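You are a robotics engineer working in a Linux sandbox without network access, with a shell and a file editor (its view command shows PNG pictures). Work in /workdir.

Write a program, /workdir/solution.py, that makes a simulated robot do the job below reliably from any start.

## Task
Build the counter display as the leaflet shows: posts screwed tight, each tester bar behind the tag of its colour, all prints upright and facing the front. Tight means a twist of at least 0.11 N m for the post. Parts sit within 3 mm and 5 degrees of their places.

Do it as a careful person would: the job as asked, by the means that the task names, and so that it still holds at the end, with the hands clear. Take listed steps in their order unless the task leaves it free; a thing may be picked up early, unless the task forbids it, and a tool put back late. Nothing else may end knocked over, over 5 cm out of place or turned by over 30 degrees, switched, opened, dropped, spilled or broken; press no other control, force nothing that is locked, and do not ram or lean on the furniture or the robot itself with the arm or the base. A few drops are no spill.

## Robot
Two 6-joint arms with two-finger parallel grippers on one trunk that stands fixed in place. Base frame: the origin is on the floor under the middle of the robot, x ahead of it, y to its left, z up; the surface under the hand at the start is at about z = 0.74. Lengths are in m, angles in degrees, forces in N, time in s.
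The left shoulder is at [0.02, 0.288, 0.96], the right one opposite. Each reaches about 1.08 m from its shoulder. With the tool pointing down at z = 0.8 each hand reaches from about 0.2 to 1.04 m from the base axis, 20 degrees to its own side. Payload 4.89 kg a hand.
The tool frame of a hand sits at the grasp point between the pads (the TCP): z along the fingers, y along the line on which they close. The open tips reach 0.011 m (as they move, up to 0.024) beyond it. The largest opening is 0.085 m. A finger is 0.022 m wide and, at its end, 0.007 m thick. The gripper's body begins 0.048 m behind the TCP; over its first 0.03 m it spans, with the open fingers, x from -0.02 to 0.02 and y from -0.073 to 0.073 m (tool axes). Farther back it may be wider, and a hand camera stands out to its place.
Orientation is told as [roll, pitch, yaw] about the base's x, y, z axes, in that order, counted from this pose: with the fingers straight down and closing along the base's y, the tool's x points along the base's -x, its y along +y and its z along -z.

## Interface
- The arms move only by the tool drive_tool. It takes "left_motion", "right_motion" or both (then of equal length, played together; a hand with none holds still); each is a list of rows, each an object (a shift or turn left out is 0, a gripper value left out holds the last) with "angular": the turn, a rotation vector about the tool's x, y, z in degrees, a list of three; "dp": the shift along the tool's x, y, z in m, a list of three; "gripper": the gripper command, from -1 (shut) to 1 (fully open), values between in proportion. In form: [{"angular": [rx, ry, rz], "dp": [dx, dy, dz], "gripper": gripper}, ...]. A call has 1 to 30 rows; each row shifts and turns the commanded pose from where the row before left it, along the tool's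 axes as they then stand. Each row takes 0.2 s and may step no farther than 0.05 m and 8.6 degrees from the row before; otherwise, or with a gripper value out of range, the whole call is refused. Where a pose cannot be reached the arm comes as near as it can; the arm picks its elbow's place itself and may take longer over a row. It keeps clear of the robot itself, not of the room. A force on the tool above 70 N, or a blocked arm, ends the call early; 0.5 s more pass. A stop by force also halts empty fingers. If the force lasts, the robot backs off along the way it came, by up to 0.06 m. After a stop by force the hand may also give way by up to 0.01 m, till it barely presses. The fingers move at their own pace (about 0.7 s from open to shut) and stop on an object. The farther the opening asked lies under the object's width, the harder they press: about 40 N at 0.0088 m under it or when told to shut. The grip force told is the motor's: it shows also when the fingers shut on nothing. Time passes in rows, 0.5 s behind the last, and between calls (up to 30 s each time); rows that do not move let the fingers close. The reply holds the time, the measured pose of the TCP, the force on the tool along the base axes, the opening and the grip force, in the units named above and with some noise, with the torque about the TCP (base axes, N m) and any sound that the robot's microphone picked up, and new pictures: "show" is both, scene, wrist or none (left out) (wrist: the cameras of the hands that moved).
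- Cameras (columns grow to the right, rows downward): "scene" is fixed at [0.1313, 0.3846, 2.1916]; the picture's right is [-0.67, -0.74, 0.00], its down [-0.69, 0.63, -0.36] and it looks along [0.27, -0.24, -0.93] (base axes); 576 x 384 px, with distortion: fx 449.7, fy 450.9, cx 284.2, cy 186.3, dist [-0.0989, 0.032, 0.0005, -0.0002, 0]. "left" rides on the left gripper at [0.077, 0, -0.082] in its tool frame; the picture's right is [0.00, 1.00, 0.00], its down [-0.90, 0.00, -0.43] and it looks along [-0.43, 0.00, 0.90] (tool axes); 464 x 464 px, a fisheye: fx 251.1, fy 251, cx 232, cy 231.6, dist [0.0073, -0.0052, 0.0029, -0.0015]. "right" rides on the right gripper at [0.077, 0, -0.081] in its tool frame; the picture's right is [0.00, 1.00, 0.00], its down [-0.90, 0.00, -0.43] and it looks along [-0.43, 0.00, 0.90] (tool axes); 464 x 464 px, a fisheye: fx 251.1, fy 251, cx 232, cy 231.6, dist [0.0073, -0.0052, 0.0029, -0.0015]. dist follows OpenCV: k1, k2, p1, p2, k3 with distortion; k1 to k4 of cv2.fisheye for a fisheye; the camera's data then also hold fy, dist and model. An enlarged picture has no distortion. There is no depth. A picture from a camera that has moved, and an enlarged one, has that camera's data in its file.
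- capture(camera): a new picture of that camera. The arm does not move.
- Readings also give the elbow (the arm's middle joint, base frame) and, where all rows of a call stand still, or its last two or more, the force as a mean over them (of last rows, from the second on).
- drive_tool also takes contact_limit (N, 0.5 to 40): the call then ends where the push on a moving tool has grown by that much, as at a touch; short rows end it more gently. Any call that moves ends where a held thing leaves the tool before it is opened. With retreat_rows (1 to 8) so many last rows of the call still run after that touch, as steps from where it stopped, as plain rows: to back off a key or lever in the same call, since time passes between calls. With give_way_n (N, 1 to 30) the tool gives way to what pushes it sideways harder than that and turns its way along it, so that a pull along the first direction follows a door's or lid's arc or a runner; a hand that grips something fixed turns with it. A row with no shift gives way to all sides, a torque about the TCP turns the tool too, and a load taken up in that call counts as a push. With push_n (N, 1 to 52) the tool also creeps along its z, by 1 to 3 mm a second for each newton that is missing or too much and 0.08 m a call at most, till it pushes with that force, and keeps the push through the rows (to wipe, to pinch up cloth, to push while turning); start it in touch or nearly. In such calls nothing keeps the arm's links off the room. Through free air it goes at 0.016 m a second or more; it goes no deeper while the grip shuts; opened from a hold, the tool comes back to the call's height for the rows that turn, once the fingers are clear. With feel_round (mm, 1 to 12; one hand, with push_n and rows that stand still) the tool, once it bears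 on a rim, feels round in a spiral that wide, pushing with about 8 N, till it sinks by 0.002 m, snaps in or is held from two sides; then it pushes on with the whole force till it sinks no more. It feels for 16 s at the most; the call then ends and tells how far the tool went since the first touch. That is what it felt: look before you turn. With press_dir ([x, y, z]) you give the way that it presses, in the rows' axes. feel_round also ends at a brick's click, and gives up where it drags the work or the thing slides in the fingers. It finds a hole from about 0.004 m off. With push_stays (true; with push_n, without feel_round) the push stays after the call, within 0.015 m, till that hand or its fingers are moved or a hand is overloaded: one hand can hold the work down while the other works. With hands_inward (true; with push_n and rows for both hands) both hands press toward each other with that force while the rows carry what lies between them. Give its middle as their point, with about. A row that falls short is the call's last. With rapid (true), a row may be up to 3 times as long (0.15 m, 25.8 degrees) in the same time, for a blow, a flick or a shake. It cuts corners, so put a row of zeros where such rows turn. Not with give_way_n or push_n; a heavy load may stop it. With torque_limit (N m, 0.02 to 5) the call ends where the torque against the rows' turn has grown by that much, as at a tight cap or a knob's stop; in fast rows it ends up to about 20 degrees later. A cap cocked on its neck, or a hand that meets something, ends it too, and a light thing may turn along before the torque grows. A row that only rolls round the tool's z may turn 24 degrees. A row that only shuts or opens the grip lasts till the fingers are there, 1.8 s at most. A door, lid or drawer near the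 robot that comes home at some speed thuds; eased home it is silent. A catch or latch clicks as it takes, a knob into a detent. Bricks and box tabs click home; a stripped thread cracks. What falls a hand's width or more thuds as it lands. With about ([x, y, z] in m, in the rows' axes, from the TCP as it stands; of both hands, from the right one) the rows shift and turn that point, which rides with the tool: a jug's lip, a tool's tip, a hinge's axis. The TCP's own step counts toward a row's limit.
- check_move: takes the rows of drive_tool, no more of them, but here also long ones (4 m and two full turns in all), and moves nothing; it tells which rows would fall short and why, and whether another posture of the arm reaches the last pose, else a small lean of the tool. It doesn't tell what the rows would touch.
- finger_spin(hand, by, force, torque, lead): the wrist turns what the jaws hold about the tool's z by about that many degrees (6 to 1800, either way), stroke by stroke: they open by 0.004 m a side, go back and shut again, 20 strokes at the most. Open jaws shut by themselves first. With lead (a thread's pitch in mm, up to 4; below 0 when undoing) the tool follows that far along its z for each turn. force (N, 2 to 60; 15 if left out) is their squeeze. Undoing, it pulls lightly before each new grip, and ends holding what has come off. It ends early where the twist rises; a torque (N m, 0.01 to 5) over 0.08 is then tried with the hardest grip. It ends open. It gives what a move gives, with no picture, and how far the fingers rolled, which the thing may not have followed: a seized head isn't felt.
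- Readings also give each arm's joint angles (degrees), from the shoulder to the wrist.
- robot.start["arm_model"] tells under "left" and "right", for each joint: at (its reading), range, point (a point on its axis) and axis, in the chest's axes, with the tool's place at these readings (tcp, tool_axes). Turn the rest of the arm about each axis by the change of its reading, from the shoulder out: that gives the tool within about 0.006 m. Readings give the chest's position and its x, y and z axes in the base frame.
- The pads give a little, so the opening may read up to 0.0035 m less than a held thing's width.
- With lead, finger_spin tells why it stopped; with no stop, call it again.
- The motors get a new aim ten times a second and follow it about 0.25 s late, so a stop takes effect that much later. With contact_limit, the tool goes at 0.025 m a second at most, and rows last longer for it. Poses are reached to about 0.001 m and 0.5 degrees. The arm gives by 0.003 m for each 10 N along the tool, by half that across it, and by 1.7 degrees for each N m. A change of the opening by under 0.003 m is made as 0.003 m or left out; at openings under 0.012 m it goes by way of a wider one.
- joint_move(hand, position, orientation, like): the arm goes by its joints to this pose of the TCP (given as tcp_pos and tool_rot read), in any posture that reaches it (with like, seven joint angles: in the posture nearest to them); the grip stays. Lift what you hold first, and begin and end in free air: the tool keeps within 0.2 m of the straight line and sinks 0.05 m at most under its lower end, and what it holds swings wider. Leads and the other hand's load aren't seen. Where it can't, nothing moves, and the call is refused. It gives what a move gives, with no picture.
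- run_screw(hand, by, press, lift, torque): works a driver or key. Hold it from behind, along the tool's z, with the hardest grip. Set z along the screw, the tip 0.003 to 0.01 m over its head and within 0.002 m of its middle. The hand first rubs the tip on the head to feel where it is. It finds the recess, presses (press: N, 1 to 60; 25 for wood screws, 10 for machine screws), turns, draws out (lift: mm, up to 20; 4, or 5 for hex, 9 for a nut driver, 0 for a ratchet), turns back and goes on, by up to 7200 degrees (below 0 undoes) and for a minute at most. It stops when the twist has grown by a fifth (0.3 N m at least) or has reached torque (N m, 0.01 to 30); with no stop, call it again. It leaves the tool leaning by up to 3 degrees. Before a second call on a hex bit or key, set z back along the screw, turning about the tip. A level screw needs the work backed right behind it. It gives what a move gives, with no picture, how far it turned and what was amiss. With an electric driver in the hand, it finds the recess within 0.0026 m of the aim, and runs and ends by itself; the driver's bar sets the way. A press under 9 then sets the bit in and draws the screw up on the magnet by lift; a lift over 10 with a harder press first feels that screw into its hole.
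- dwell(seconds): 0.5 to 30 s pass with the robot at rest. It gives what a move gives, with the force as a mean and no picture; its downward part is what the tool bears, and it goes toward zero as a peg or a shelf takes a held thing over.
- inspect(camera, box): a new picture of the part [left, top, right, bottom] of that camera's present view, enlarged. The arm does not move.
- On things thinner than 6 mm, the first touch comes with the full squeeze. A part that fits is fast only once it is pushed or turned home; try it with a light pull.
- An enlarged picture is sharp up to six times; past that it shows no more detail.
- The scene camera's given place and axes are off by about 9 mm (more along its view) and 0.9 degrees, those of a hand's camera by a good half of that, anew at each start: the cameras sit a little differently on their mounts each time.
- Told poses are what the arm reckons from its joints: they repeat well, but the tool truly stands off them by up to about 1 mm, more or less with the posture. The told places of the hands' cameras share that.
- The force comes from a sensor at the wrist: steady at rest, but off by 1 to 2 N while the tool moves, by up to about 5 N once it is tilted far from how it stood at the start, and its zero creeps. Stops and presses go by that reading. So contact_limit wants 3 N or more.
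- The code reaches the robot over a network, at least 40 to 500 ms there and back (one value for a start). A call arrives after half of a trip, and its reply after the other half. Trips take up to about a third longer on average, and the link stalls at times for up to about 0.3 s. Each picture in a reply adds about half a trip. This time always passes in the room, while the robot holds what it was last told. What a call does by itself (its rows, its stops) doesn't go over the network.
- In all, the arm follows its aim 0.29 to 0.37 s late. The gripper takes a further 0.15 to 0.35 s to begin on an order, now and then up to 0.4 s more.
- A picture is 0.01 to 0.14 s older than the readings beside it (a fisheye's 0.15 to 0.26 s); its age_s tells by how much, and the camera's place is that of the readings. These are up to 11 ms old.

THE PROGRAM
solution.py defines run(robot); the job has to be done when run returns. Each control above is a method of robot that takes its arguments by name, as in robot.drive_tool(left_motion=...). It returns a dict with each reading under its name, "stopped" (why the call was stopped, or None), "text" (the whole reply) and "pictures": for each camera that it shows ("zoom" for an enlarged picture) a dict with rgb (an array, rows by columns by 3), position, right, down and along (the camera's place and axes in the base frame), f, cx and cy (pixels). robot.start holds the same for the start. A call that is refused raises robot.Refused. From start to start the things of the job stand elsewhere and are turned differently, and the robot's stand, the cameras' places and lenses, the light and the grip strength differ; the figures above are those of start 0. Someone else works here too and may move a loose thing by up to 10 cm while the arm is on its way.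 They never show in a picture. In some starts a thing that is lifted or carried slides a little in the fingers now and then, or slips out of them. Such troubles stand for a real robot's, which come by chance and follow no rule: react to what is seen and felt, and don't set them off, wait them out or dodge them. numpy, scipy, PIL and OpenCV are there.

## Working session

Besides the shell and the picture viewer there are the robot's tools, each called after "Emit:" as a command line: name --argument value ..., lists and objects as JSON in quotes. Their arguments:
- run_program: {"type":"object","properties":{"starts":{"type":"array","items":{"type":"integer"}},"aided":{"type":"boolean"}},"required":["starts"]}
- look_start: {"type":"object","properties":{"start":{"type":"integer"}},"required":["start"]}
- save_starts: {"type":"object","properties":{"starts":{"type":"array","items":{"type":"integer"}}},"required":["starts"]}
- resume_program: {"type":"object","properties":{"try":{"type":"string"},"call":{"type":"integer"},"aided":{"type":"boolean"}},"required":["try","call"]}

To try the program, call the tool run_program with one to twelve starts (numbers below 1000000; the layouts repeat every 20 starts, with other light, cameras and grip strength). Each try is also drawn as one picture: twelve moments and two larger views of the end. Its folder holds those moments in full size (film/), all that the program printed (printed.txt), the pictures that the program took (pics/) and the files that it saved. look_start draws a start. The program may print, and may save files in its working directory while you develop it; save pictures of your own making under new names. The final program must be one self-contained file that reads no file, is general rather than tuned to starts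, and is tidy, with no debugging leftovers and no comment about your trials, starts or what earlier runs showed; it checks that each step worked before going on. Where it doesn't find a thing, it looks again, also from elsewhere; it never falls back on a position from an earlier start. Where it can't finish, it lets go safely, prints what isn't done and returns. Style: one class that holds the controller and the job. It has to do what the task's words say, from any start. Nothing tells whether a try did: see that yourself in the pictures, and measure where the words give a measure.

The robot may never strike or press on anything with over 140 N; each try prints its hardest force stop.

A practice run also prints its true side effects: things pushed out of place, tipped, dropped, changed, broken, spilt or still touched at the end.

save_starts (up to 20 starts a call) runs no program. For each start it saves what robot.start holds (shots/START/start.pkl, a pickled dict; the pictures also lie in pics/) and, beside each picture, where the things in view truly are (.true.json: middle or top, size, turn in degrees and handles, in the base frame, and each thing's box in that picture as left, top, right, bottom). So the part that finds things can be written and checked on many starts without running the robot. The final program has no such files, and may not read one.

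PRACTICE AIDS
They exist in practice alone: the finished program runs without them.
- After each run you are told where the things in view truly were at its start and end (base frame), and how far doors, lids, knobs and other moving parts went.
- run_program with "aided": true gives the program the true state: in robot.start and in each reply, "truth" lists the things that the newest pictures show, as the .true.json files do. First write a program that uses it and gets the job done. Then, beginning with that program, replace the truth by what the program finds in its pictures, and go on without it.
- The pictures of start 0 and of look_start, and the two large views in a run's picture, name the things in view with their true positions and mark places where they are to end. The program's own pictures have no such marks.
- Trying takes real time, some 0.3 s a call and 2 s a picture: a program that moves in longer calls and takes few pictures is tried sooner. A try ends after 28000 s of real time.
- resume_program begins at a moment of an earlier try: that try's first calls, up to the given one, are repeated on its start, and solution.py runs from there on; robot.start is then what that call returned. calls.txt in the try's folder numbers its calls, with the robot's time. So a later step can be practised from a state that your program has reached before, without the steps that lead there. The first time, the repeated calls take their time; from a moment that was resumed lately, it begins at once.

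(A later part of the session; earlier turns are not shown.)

View /workdir/tmp/a.png

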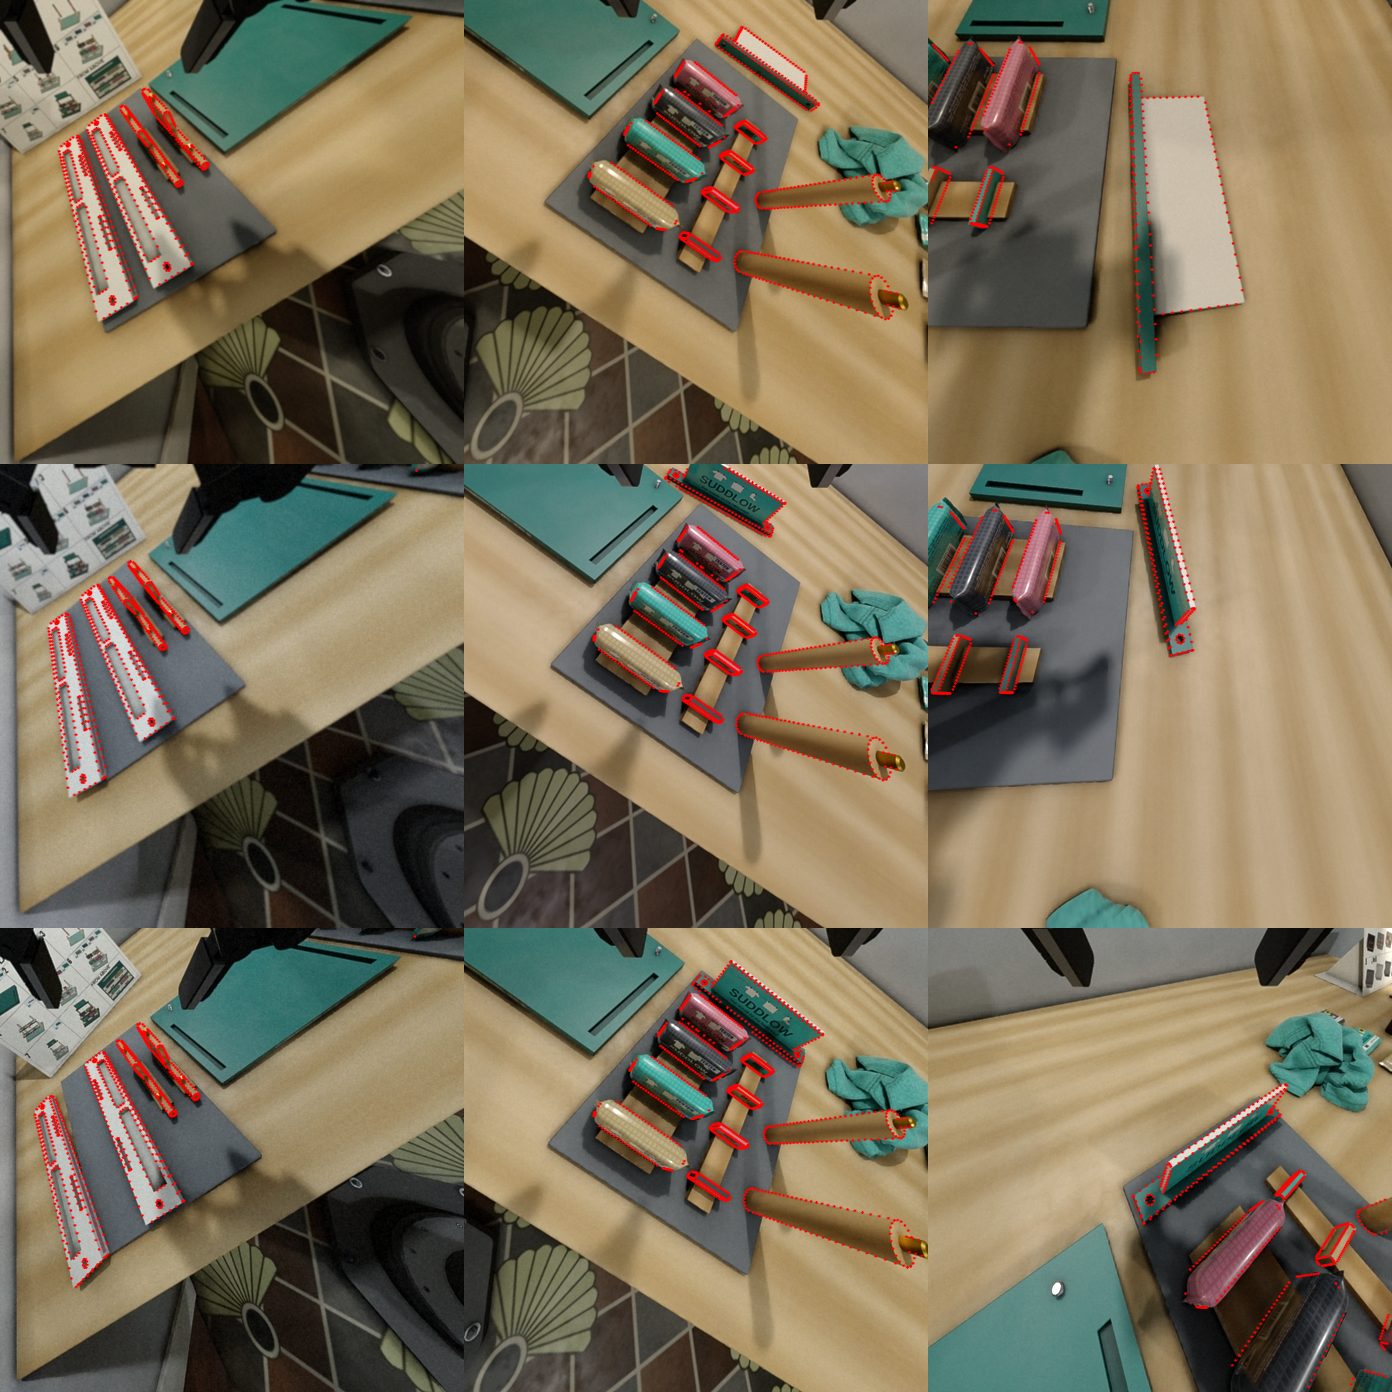

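```bash
cd /workdir; ls; ls src tmp; wc -l src/*; cat src/a_head.py
```

```text
pics
runs
shots
solution.py
src
start0
tmp
src:
a_head.py
b_motion.py
c_vision.py
collect.py
d_fit.py
y_tail.py
z_dev.py

tmp:
a.png
b.png
c.png
d.png
dev.py
exp.py
geo.pkl
grip.pkl
lay.py
left.png
lib.py
m1.py
m2.py
m3.py
m4.py
m5.py
m6.py
m7.py
m8.py
m9.py
m_left.png
m_right.png
m_scene0.png
m_scene1.png
m_scene2.png
meas.py
mock.py
mont.py
mount0.pkl
right.png
t1.py
t2.py
t3.py
t4.py
tile.py
v1.py
w16.png
w3.png
w9.png
  248 src/a_head.py
  162 src/b_motion.py
   81 src/c_vision.py
   16 src/collect.py
  233 src/d_fit.py
    4 src/y_tail.py
   16 src/z_dev.py
  760 total
"""Builds the counter display: cheeks, posts, shelves, tags, tester bars and header.

Parts are found by fitting their shapes to the hand cameras' pictures. A pose is a 4 x 4
matrix in the robot's base frame. A part's own frame has its origin under its middle, x to
the back of the finished display, y to the left and z up. Shapes are given in millimetres.
"""
import itertools
from types import SimpleNamespace as Record

import cv2
import numpy as np
from scipy.spatial.transform import Rotation

MM = 0.001
DEG = np.pi / 180
X, Y, Z = np.eye(3)
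SIDE = {"left": 1, "right": -1}
OTHER = {"left": "right", "right": "left"}
DOWN = np.diag([-1.0, 1.0, -1.0, 1.0])
LENS = np.array([0.077, 0.0, -0.082])

# A colour is a stretch in (log red/green, log blue/green), a slack round it and a range of
# log brightness, all counted from the table's wood.
COLOURS = {
    "teal": ((-0.35, 0.2), (-1.3, 0.2), 0.1, -2.0, 0.3),
    "white": ((-0.14, 0.23), (-0.1, 0.18), 0.06, -0.25, 1.2),
    "wood": ((0.0, -0.02), (0.3, -0.6), 0.08, -2.0, 0.6),
    "mint": ((-0.4, 0.2), (-1.3, 0.2), 0.1, -1.2, 0.8),
    "rose": ((0.12, 0.28), (0.6, 0.4), 0.08, -1.5, 0.6),
    "oat": ((-0.05, 0.06), (0.0, -0.15), 0.05, -0.8, 0.7),
    "charcoal": ((-0.14, 0.23), (-0.2, 0.33), 0.07, -2.5, -0.5),
}

# blocks: x, y and z range, rounding, colour.  rods: x, y, z range, radius, colour.
# pockets: x and y range, z.  holes: x, y, z, radius.  marks: x, y and z range, colour.
SHAPES = {
    "base": dict(
        blocks=[(-104, 104, -155, 155, 0, 18, 0, "teal")],
        rods=[(82, y, 18, 31, 4, None) for y in (110, -110)],
        pockets=[(-88.5, 44.5, y - 5.5, y + 5.5, 18) for y in (136, -136)]),
    "cheek": dict(
        blocks=[(4, 66, -5, 5, 0, 88, 0.6, "wood"), (-66, 4, -5, 5, 0, 28, 0.6, "wood")],
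        rods=[(36, 0, 88, 101, 3.5, None), (-36, 0, 28, 41, 3.5, None)]),
    "post": dict(rods=[(0, 0, 0, 190, 11, "wood"), (0, 0, 190, 205, 3.5, None)]),
    "shelf": dict(
        blocks=[(-28, 28, -146, 146, 0, 18, 0, "white")],
        pockets=[(-0.4, 22.2, y - 59.4, y + 59.4, 18) for y in (64, -64)]
        + [(-23.5, -16.7, y - 23.5, y + 23.5, 18) for y in (64, -64)],
        holes=[(0, y, 18, 3.9) for y in (136, -136)],
        marks=[(-29, -27, -146, 146, 0, 18, None)]),
    "tag": dict(blocks=[(-3, 3, -23, 23, 0, 27, 0.6, "own")]),
    "bar": dict(
        blocks=[(-10.5, 10.5, -51, 51, 0, 61, 8, "own"), (-1, 1, -57, 57, 3, 58, 0, None)],
        marks=[(-11, 11, -58, 58, 0, 46, None)]),
    "header": dict(
        blocks=[(-13, 13, -124, 124, 0, 12, 0, "teal"), (-3, 3, -95, 95, 12, 91, 0, "teal")],
        holes=[(0, y, 12, 4.7) for y in (110, -110)],
        marks=[(-2.9, 4, -96, 96, 13, 92, "white")]),
}


def frame(shift=(0, 0, 0), turn=(0, 0, 0)):
    """The pose, or stack of poses, with this position and rotation vector."""
    shift, turn = np.broadcast_arrays(np.asarray(shift, float), np.asarray(turn, float))
    pose = np.tile(np.eye(4), shift.shape[:-1] + (1, 1))
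    rotation = Rotation.from_rotvec(turn.reshape(-1, 3).copy()).as_matrix()
    pose[..., :3, :3] = rotation.reshape(shift.shape + (3,))
    pose[..., :3, 3] = shift
    return pose


def from_axes(x, y, z, origin=(0, 0, 0)):
    pose = np.eye(4)
    pose[:3] = np.column_stack([x, y, z, origin])
    return pose


def inverse(pose):
    return np.linalg.inv(pose)


def carry(pose, points):
    """Points (..., n, 3) moved by poses (..., 4, 4)."""
    return points @ np.swapaxes(pose[..., :3, :3], -1, -2) + pose[..., None, :3, 3]


def unit(vectors):
    return vectors / (np.linalg.norm(vectors, axis=-1, keepdims=True) + 1e-12)


def difference(start, end):
    """The shift and the turn, in base axes, that lead from one pose to another."""
    turn = Rotation.from_matrix(end[:3, :3] @ start[:3, :3].T).as_rotvec()
    return end[:3, 3] - start[:3, 3], turn


def between(start, end, shares):
    """Poses at these shares of the straight way from one pose to another."""
    shift, turn = difference(start, end)
    shares = np.asarray(shares, float)[..., None]
    poses = frame(turn=shares * turn) @ start
    poses[..., :3, 3] = start[:3, 3] + shares * shift
    return poses


def boxes_of(ranges, scale=MM):
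    """Boxes (pose of the middle, half sizes) for rows of x, y and z ranges."""
    ranges = np.array(ranges, float).reshape(-1, 3, 2) * scale
    return frame(ranges.mean(2)), np.abs(ranges[..., 1] - ranges[..., 0]) / 2


def joined(groups):
    return tuple(np.concatenate(column) for column in zip(*groups))


def box_gaps(poses, half, others, other_half):
    """Least gap between each of the boxes (..., n) and any of the other boxes (m)."""
    flat = poses.reshape(-1, 4, 4)
    half = np.broadcast_to(half, poses.shape[:-2] + (3,)).reshape(-1, 3)
    back = inverse(others)
    middles = carry(back, flat[:, :3, 3])
    rough = np.linalg.norm(np.maximum(np.abs(middles) - other_half[:, None], 0), axis=2)
    j, i = np.nonzero(rough - np.linalg.norm(half, axis=1) < 0.03)
    own = np.swapaxes(back[j, :3, :3] @ flat[i, :3, :3], 1, 2)
    crossed = np.cross(np.eye(3)[:, None], own[:, None]).reshape(-1, 9, 3) + 1e-7 * Z
    axes = np.concatenate([np.broadcast_to(np.eye(3), own.shape), own, unit(crossed)], 1)
    apart = (np.abs(axes @ middles[j, i][..., None]) - np.abs(axes) @ other_half[j][..., None]
             - np.abs(axes @ np.swapaxes(own, 1, 2)) @ half[i][..., None])
    gaps = np.full(len(flat), 0.03)
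    np.minimum.at(gaps, i, apart[..., 0].max(1, initial=-1))
    return gaps.reshape(poses.shape[:-2])


def ray_box(origins, rays, pose, half):
    """How far the rays run till they meet the box; infinite where they miss it."""
    start = (origins - pose[:3, 3]) @ pose[:3, :3]
    rays = rays @ pose[:3, :3] + 1e-12
    low, high = (-half - start) / rays, (half - start) / rays
    enter, leave = np.minimum(low, high).max(-1), np.maximum(low, high).min(-1)
    return np.where((enter < leave) & (leave > 0), enter, np.inf)


def fingertip(width):
    """How far the fingertips reach beyond the TCP at this opening."""
    return np.sqrt(0.0575 ** 2 - (width / 2 - 0.0055) ** 2) - 0.033


def gripper_boxes(width):
    """The gripper in its tool frame; the last box is its camera."""
    pad, tip = width / 2 / MM, fingertip(width) / MM
    knuckle, wide = pad + 31, 62 + 0.28 * pad
    finger = [(11, pad, pad + 7.5, tip - 6, tip), (11, pad, pad + 14.5, tip - 43, tip - 6),
              (14, pad + 2, knuckle, tip - 53, tip - 43),
              (15, pad + 2, (knuckle + wide) / 2, tip - 72, tip - 53),
              (19, 10, wide, -78 - 0.4 * pad, tip - 72)]
    return boxes_of([(-x, x, s * a, s * b, c, d) for x, a, b, c, d in finger for s in (1, -1)]
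                    + [(-20, 20, -38, 38, -100, -48), (-36, 36, -36, 36, -200, -95),
                       (-58, -30, -18, 18, -125, -84), (66, 100, -20, 20, -118, -80)])


def make_shape(blocks=(), rods=(), pockets=(), holes=(), marks=()):
    """Samples of a shape's edges and coloured faces, and the boxes that it fills."""
    edges, skin = [], []
    ranges = [b[:6] for b in blocks] + [(x - r, x + r, y - r, y + r, a, b) for x, y, a, b, r, _ in rods]
    limits = np.array(ranges, float).reshape(-1, 3, 2)
    pitch = max(np.ptp(limits) / 30, 2.5)

    def spaced(start, end, least=3):
        count = max(least, int(np.linalg.norm(end - start) / pitch))
        return start + (np.arange(count)[:, None] + 1) / (count + 1) * (end - start)

    def buried(point, own):
        inside = ((point > limits[..., 0]) & (point < limits[..., 1])).all(1)
        return np.delete(inside, own).any()

    def line(start, end, first, second, radius=0, own=-1):
        for point in spaced(start, end):
            rim = point + radius * unit(first + second)
            if own < 0 or not any(buried(rim + s * (first - second), own) for s in (1, -1)):
                edges.append((point, unit(end - start), first, second, radius, own))

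    def around(count):
        return [np.cos(a) * X + np.sin(a) * Y for a in np.arange(count) * 2 * np.pi / count]

    def paint(point, normal, colour, own):
        for mark in marks:
            if (mark[0:6:2] <= point).all() and (point <= mark[1:6:2]).all():
                colour = mark[6]
        if colour and not buried(point + normal, own):
            skin.append((point, normal, colour))

    for own, (*_, radius, colour) in enumerate(blocks):
        middle, half = limits[own].mean(1), np.ptp(limits[own], axis=1) / 2
        for (a, b, c), s in itertools.product([(X, Y, Z), (Y, Z, X), (Z, X, Y)], (1, -1)):
            for t in (1, -1) if colour else ():
                corner, run = middle + (s * a + t * b) * (half - radius), c * (half - radius)
                line(corner - run, corner + run, s * a, t * b, radius, own)
            inner = np.maximum(half - radius, half / 2)
            for u, v in itertools.product(spaced(-b * inner, b * inner, 1), spaced(-c * inner, c * inner, 1)):
                paint(middle + s * a * half + u + v, s * a, colour, own)
    for own, (x, y, low, high, radius, colour) in enumerate(rods, len(blocks)):
        foot, head = np.array([x, y, low], float), np.array([x, y, high], float)
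        for out in around(4):
            line(foot, head, out, np.cross(Z, out), radius, own)
        for out in around(20 if colour else 0):
            edges += [(end + radius * out, np.cross(Z, out), up, out, 0, own) for end, up in ((foot, -Z), (head, Z))]
            for point in spaced(foot, head)[::3]:
                paint(point + radius * out, out, colour, own)
    for x0, x1, y0, y1, z in pockets:
        corners = np.array([(x0, y0, z), (x1, y0, z), (x1, y1, z), (x0, y1, z)], float)
        for start, end in zip(corners, np.roll(corners, -1, 0)):
            line(start, end, Z, np.cross(Z, unit(end - start)))
    for x, y, z, radius in holes:
        edges += [((x, y, z) + radius * out, np.cross(Z, out), Z, -out, 0, -1) for out in around(8)]

    order = np.random.default_rng(0).permutation
    point, along, first, second, radius, owner = map(np.array, zip(*[edges[i] for i in order(len(edges))]))
    spot, facing, colour = map(np.array, zip(*[skin[i] for i in order(len(skin))[:120]]))
    corners = np.array(list(itertools.chain(*[itertools.product(*limit) for limit in limits]))) * MM
    return Record(point=point * MM, along=along, first=first, second=second, radius=radius * MM, owner=owner,
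                  spot=spot * MM, facing=facing, colour=colour, boxes=boxes_of(ranges), corners=corners,
                  middle=(corners.min(0) + corners.max(0)) / 2, size=np.linalg.norm(np.ptp(corners, axis=0)))


def project(view, points, camera=None):
    """Pixels of points, and the points' distances from the camera."""
    camera = view.camera if camera is None else camera
    local = (points - camera[:3, 3]) @ camera[:3, :3]
    across = np.hypot(local[..., 0], local[..., 1]) + 1e-9
    if view.lens is None:
        scale = 1 / np.maximum(local[..., 2], 1e-3)
    else:
        angle = np.arctan2(across, local[..., 2])
        scale = angle * np.polyval(view.lens, angle * angle) / across
    return local[..., :2] * scale[..., None] * view.focal + view.centre, np.hypot(across, local[..., 2])


def outline(shape, poses, eye, count=None):
    """Where the shape's edges lie as seen from the eye, which show, and which are its silhouette."""
    point, first, second, radius = (a[:count] for a in (shape.point, shape.first, shape.second, shape.radius))
    eyes = np.einsum("...ji,...j->...i", poses[..., :3, :3], eye - poses[..., :3, 3])
    a = eyes @ first.T - (point * first).sum(1) - radius / 2
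    b = eyes @ second.T - (point * second).sum(1) - radius / 2
    rim = (a > 0) != (b > 0)
    out = unit(np.where(rim, np.abs(b), 1)[..., None] * first + np.where(rim, np.abs(a), 1)[..., None] * second)
    back = np.swapaxes(poses[..., :3, :3], -1, -2)
    shows = rim | ((a > 0) & (radius < 1.5 * MM))
    return carry(poses, point + radius[:, None] * out), shape.along[:count] @ back, out @ back, shows, rim
```

```bash
cd /workdir; cat src/b_motion.py src/c_vision.py
```

```text
class DisplayBuilder:
    """Looks, plans and drives both arms to build the display. A failed step raises RuntimeError."""

    def __init__(self, robot):
        self.robot = robot
        self.state = robot.start
        self.random = np.random.default_rng(0)
        self.shapes = {kind: make_shape(**spec) for kind, spec in SHAPES.items()}
        self.aim = {hand: self.tool(hand) for hand in SIDE}
        self.mount = {hand: np.eye(4) for hand in SIDE}
        self.held = {hand: None for hand in SIDE}
        self.table = 0.74
        self.base = self.thing("base")
        self.things = [self.base]
        self.room = [boxes_of([(-1, 0.15, -1, 1, 0, 2)], 1)]
        self.wall = 0.6
        self.wood, self.first_view = {}, {}
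        for hand in SIDE:
            self.first_view[hand] = self.view_of(hand, robot.start["pictures"][hand])

    def thing(self, kind, colour=None):
        return Record(kind=kind, colour=colour, name=f"{colour} {kind}" if colour else kind,
                      shape=self.shapes[kind], pose=None, hold=None, grasp=None, seat=None, placed=False)

    # ------------------------------------------------------------------ driving

    def tool(self, hand):
        turn = Rotation.from_euler("xyz", self.state[hand + "_tool_rot"], degrees=True).as_rotvec()
        return frame(self.state[hand + "_tcp_pos"], turn) @ DOWN

    def width(self, hand):
        return self.state[hand + "_grip_width"]

    def drive(self, hand, *poses, step=0.04, **limits):
        """Moves the tool straight through these poses; tells whether it got there."""
        stations = [self.aim[hand]]
        for pose in poses:
            shift, turn = map(np.linalg.norm, difference(stations[-1], pose))
            count = int(max(shift / step, turn / (7 * DEG))) + 1
            stations.extend(between(stations[-1], pose, np.arange(1, count + 1) / count))
        steps = inverse(np.array(stations[:-1])) @ np.array(stations[1:])
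        turns = Rotation.from_matrix(steps[:, :3, :3]).as_rotvec(degrees=True)
        rows = [{"dp": s[:3, 3].tolist(), "angular": t.tolist()} for s, t in zip(steps, turns)]
        for first in range(0, len(rows), 30):
            self.state = self.robot.drive_tool(**{hand + "_motion": rows[first:first + 30]}, **limits)
            if self.state["stopped"]:
                break
        shift, turn = map(np.linalg.norm, difference(self.tool(hand), poses[-1]))
        arrived = not self.state["stopped"] and shift < 0.005 and turn < 2 * DEG
        if not arrived and not (limits and "changed by as much" in (self.state["stopped"] or "")): self.log("  !stop", hand, self.state["stopped"], round(shift, 4), round(turn / DEG, 1))  #DEV
        self.aim[hand] = between(poses[-1], self.tool(hand), 0.3 if arrived else 1)
        self.check_hold(hand)
        return arrived

    def grip(self, hand, width):
        command = float(np.clip(width / 0.0425 - 1, -1, 1))
        self.state = self.robot.drive_tool(**{hand + "_motion": [{"gripper": command}]})

    def check_hold(self, hand):
        """Keeps track of the part in this hand, and raises if it has left the fingers."""
        part = self.held[hand]
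        if part:
            if self.width(hand) < part.grasp.width - 0.004 or self.state[hand + "_finger_force"] < 5:
                self.held[hand] = None
                part.pose = self.tool(hand) @ part.hold
                raise RuntimeError(f"the {part.name} has left the fingers")
            part.pose = self.tool(hand) @ part.hold

    # ------------------------------------------------------------------ planning

    def arm(self, hand, tools):
        """For tool poses: which the arm reaches, its last joint's angle, and its three wrist housings."""
        side, along = SIDE[hand], tools[:, :3, 2]
        hub = np.array([0.06, side * 0.42, 0.96])
        wrist = tools[:, :3, 3] - 0.242 * along
        offset = wrist - hub
        span = np.hypot(offset[:, 0], offset[:, 1])
        heading = np.arctan2(offset[:, 1], offset[:, 0]) + side * np.arcsin(0.1333 / np.maximum(span, 0.14))
        lateral = np.stack([-np.sin(heading), np.cos(heading), 0 * heading], 1)
        link = np.cross(along, lateral)
        middle = wrist - 0.1 * unit(link)
        outer = middle + side * 0.1333 * lateral
        roll = np.arctan2((link * tools[:, :3, 1]).sum(1), -(link * tools[:, :3, 0]).sum(1))
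        reach = np.linalg.norm(outer - hub, axis=1)
        good = ((reach > 0.25) & (reach < 0.805) & (span > 0.25) & (np.abs(roll) < 165 * DEG)
                & (np.linalg.norm(link, axis=1) > 0.45) & (unit(link)[:, 2] > -0.6) & (along[:, 2] < 0.1)
                & (outer[:, 1] + 0.062 < self.wall))
        return good, roll, np.stack([wrist, middle, outer], 1)

    def placed_boxes(self, things):
        return [(t.pose @ t.shape.boxes[0], t.shape.boxes[1]) for t in things if t.pose is not None]

    def obstacles(self, *ignored):
        """Boxes of the room and of all things that are neither in a hand nor named here."""
        skipped = [id(t) for t in (*ignored, *self.held.values())]
        table = boxes_of([(0, 2, -2, 2, 0, self.table)], 1)
        return joined([table] + self.room + self.placed_boxes([t for t in self.things if id(t) not in skipped]))

    def clearance(self, hand, tools, width, obstacles, load=None):
        """Least gap of the hand, its wrist and its load to the obstacles; -1 where out of reach."""
        good, _, housings = self.arm(hand, tools)
        poses, half = joined([gripper_boxes(width)] + ([load] if load else []))
        gaps = np.full(len(tools), -1.0)
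        gaps[good] = np.minimum(box_gaps(tools[good, None] @ poses, half, *obstacles).min(1),
                                box_gaps(frame(housings[good]), np.full(3, 0.045), *obstacles).min(1))
        return gaps

    def surroundings(self, hand):
        """All obstacles to this hand, the other arm and what that holds included."""
        other = self.tool(OTHER[hand])
        poses, half = gripper_boxes(self.width(OTHER[hand]))
        housings = frame(self.arm(OTHER[hand], other[None])[2][0]), np.full((3, 3), 0.06)
        part = None if self.held[hand] else self.held[OTHER[hand]]
        return joined([self.obstacles(), (other @ poses, half), housings] + self.placed_boxes([part] if part else []))

    def route(self, hand, start, goal, width, obstacles, load=None):
        """Waypoints that rise, cross well clear of the obstacles and come down on the goal, or None."""
        def raised(pose):
            poses = frame(np.arange(0, max(0.01, 1.2 - pose[2, 3]), 0.03)[:, None] * Z) @ pose
            gaps = self.clearance(hand, poses, width, obstacles, load)
            free = np.logical_and.accumulate(gaps[1:] > min(gaps[0], 0) - MM)
            return poses[np.append(True, free) & (gaps > 0.008)]

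        def crossing(a, b, bulge):
            rolls = self.arm(hand, np.array([a, b]))[1]
            a, b = np.array([a, b]) @ frame(turn=-rolls[:, None] * Z)
            shift, turn = map(np.linalg.norm, difference(a, b))
            count = (shift + np.linalg.norm(bulge)) / 0.02 + (turn + np.ptp(rolls)) / (5 * DEG)
            shares = np.linspace(0, 1, int(count) + 2)[:, None]
            poses = between(a, b, shares[:, 0]) @ frame(turn=(rolls[0] + shares * (rolls[1] - rolls[0])) * Z)
            return frame(np.sin(np.pi * shares) * bulge) @ poses

        def length(way):
            a, b, bulge = way
            return (a[2, 3] + b[2, 3] + np.linalg.norm(a[:3, 3] - b[:3, 3]) + 1.5 * np.linalg.norm(bulge))

        bulges = [up * Z - near * X for up in (0, 0.06, 0.12) for near in (0, 0.1, 0.2)]
        for way in sorted(itertools.product(raised(start), raised(goal), bulges), key=length)[:300]:
            poses = crossing(*way)
            if all(self.clearance(hand, some, width, obstacles, load).min() > 0.008 for some in (poses[::5], poses)):
                return [*poses[:-1:5], poses[-1], goal]
        return None

    def load(self, part, hold):
        return hold @ part.shape.boxes[0], part.shape.boxes[1]

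    def travel(self, hand, goal):
        """Takes the hand, with what it holds, to this pose round all known obstacles."""
        part = self.held[hand]
        way = self.route(hand, self.tool(hand), goal, self.width(hand), self.surroundings(hand),
                         part and self.load(part, part.hold))
        if way is None:
            raise RuntimeError(f"no free way for the {hand} hand")
        if not self.drive(hand, *way):
            raise RuntimeError(f"the {hand} hand was stopped on its way")

    def park(self, hand):
        spot = frame([0.38, 0.36 if hand == "left" else -0.45, 1.1]) @ DOWN
        if np.linalg.norm(difference(self.tool(hand), spot)[0]) > 0.02:
            self.travel(hand, spot)

    # ------------------------------------------------------------------ seeing

    def view_of(self, hand, picture):
        """A picture with its camera, its colours and the distances to its edges by direction."""
        rgb = picture["rgb"].astype(np.float32)
        view = Record(hand=hand, tool=self.tool(hand), width=self.width(hand), rgb=cv2.GaussianBlur(rgb, (0, 0), 0.7),
                      told=from_axes(*(picture[key] for key in ("right", "down", "along", "position"))),
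                      focal=np.array([picture["f"], picture.get("fy", picture["f"])]),
                      centre=np.array([picture["cx"], picture["cy"]]), limit=np.array(rgb.shape[1::-1]) - 1,
                      lens=[*picture["dist"][3::-1], 1] if picture.get("model") == "fisheye" else None)
        view.raw = picture  #DEV
        view.camera = self.camera(view, self.mount[hand])
        across = (np.stack(np.meshgrid(*[np.arange(1.5, n, 4) for n in view.limit]), -1) - view.centre) / view.focal
        radius = np.linalg.norm(across, axis=2, keepdims=True)
        view.rays = unit(np.dstack([across, radius / np.tan(radius) if view.lens else np.ones_like(radius)]))

        tone = np.log(view.rgb + 25)
        slopes = np.stack([cv2.Sobel(tone, cv2.CV_32F, *order) / 8 for order in ((1, 0), (0, 1))])
        channel = (slopes ** 2).sum(0).argmax(2)
        dx, dy = np.take_along_axis(slopes, channel[None, ..., None], 3)[..., 0]
        view.faint = max(0.012, 2.2 * np.median(np.hypot(dx, dy)))
        edges = cv2.Canny(*(np.int16(d / view.faint * 100) for d in (dx, dy)), 100, 160, L2gradient=True) > 0
        direction = np.arctan2(dy, dx)
        view.edge_distance = np.stack([
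            cv2.distanceTransform(np.uint8(~edges | (np.abs(np.sin(direction - k * np.pi / 8)) > 0.35)), cv2.DIST_L2, 3)
            for k in range(8)])

        red, green, blue = np.log(cv2.GaussianBlur(rgb, (0, 0), 1.2) + 4).transpose(2, 0, 1)
        hues = np.dstack([red - green, blue - green, green])
        if hand not in self.wood:
            below = hues[1::4, 1::4][(view.rays @ view.camera[:3, :3].T)[..., 2] < -0.7]
            warmth = below[:, 0] - below[:, 1]
            low, high = np.percentile(warmth, [75, 93])
            self.wood[hand] = np.median(below[(warmth > low) & (warmth < high)], axis=0)
        view.hues, view.likeness = hues - self.wood[hand], {}
        return view

    def camera(self, view, mount):
        return view.tool @ mount @ inverse(view.tool) @ view.told

    def photograph(self, hand, points=None):
        """A picture from where the hand is, enlarged on these points if they are given."""
        if points is not None:
            first = self.first_view[hand]
            pixels = project(first, points, self.tool(hand) @ inverse(first.tool) @ self.camera(first, self.mount[hand]))[0]
            low, high = np.clip([pixels.min(0) - 12, pixels.max(0) + 12], 0, first.limit)
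            side = max((high - low).max(), 90)
            if side < 330:
                corner = np.clip((low + high - side) / 2, 0, first.limit - side)
                box = [int(v) for v in (*corner, *(corner + side))]
                return self.view_of(hand, self.robot.inspect(camera=hand, box=box)["pictures"]["zoom"])
        self.state = self.robot.capture(camera=hand)
        return self.view_of(hand, self.state["pictures"][hand])

    def viewpoints(self, hand, points, distance, count):
        """Pictures of these points from several directions within the hand's reach."""
        self.park(OTHER[hand])
        target = (points.min(0) + points.max(0)) / 2
        leans = [(0, 0, 0)] + [lean * DEG * np.array([np.cos(a), np.sin(a), 0])
                               for lean in (15, 28, 40) for a in np.arange(8) * np.pi / 4]
        poses = (frame(turn=leans)[:, None] @ frame(turn=np.arange(12)[:, None] * 30 * DEG * Z) @ DOWN).reshape(-1, 4, 4)
        poses[:, :3, 3] = target - poses[:, :3, :3] @ (LENS + distance * unit(Z - 0.06 * X))
        poses = poses[(self.clearance(hand, poses, self.width(hand), self.surroundings(hand)) > 0.025)
                      & (np.abs(self.arm(hand, poses)[1]) < 115 * DEG)]

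        def turns(pose):
            return Rotation.from_matrix(poses[:, :3, :3] @ pose[:3, :3].T).magnitude()

        views = []
        while len(views) < count and len(poses):
            cost = (2 * np.linalg.norm(poses[:, :3, 3] - self.tool(hand)[:3, 3], axis=1)
                    + 0.4 * turns(self.tool(hand)) + (3 if views else 8) * (1 + poses[:, 2, 2]))
            if views:
                cost -= np.min([(0.2 + 0.3 * count) * np.minimum(turns(view.tool), 1.3)
                                + 4 * np.minimum(np.linalg.norm(poses[:, :3, 2] - view.tool[:3, 2], axis=1), 0.45)
                                for view in views], axis=0)
            pose, poses = poses[cost.argmin()], np.delete(poses, cost.argmin(), 0)
            self.travel(hand, pose)
            views.append(self.photograph(hand, points))
        return views
```

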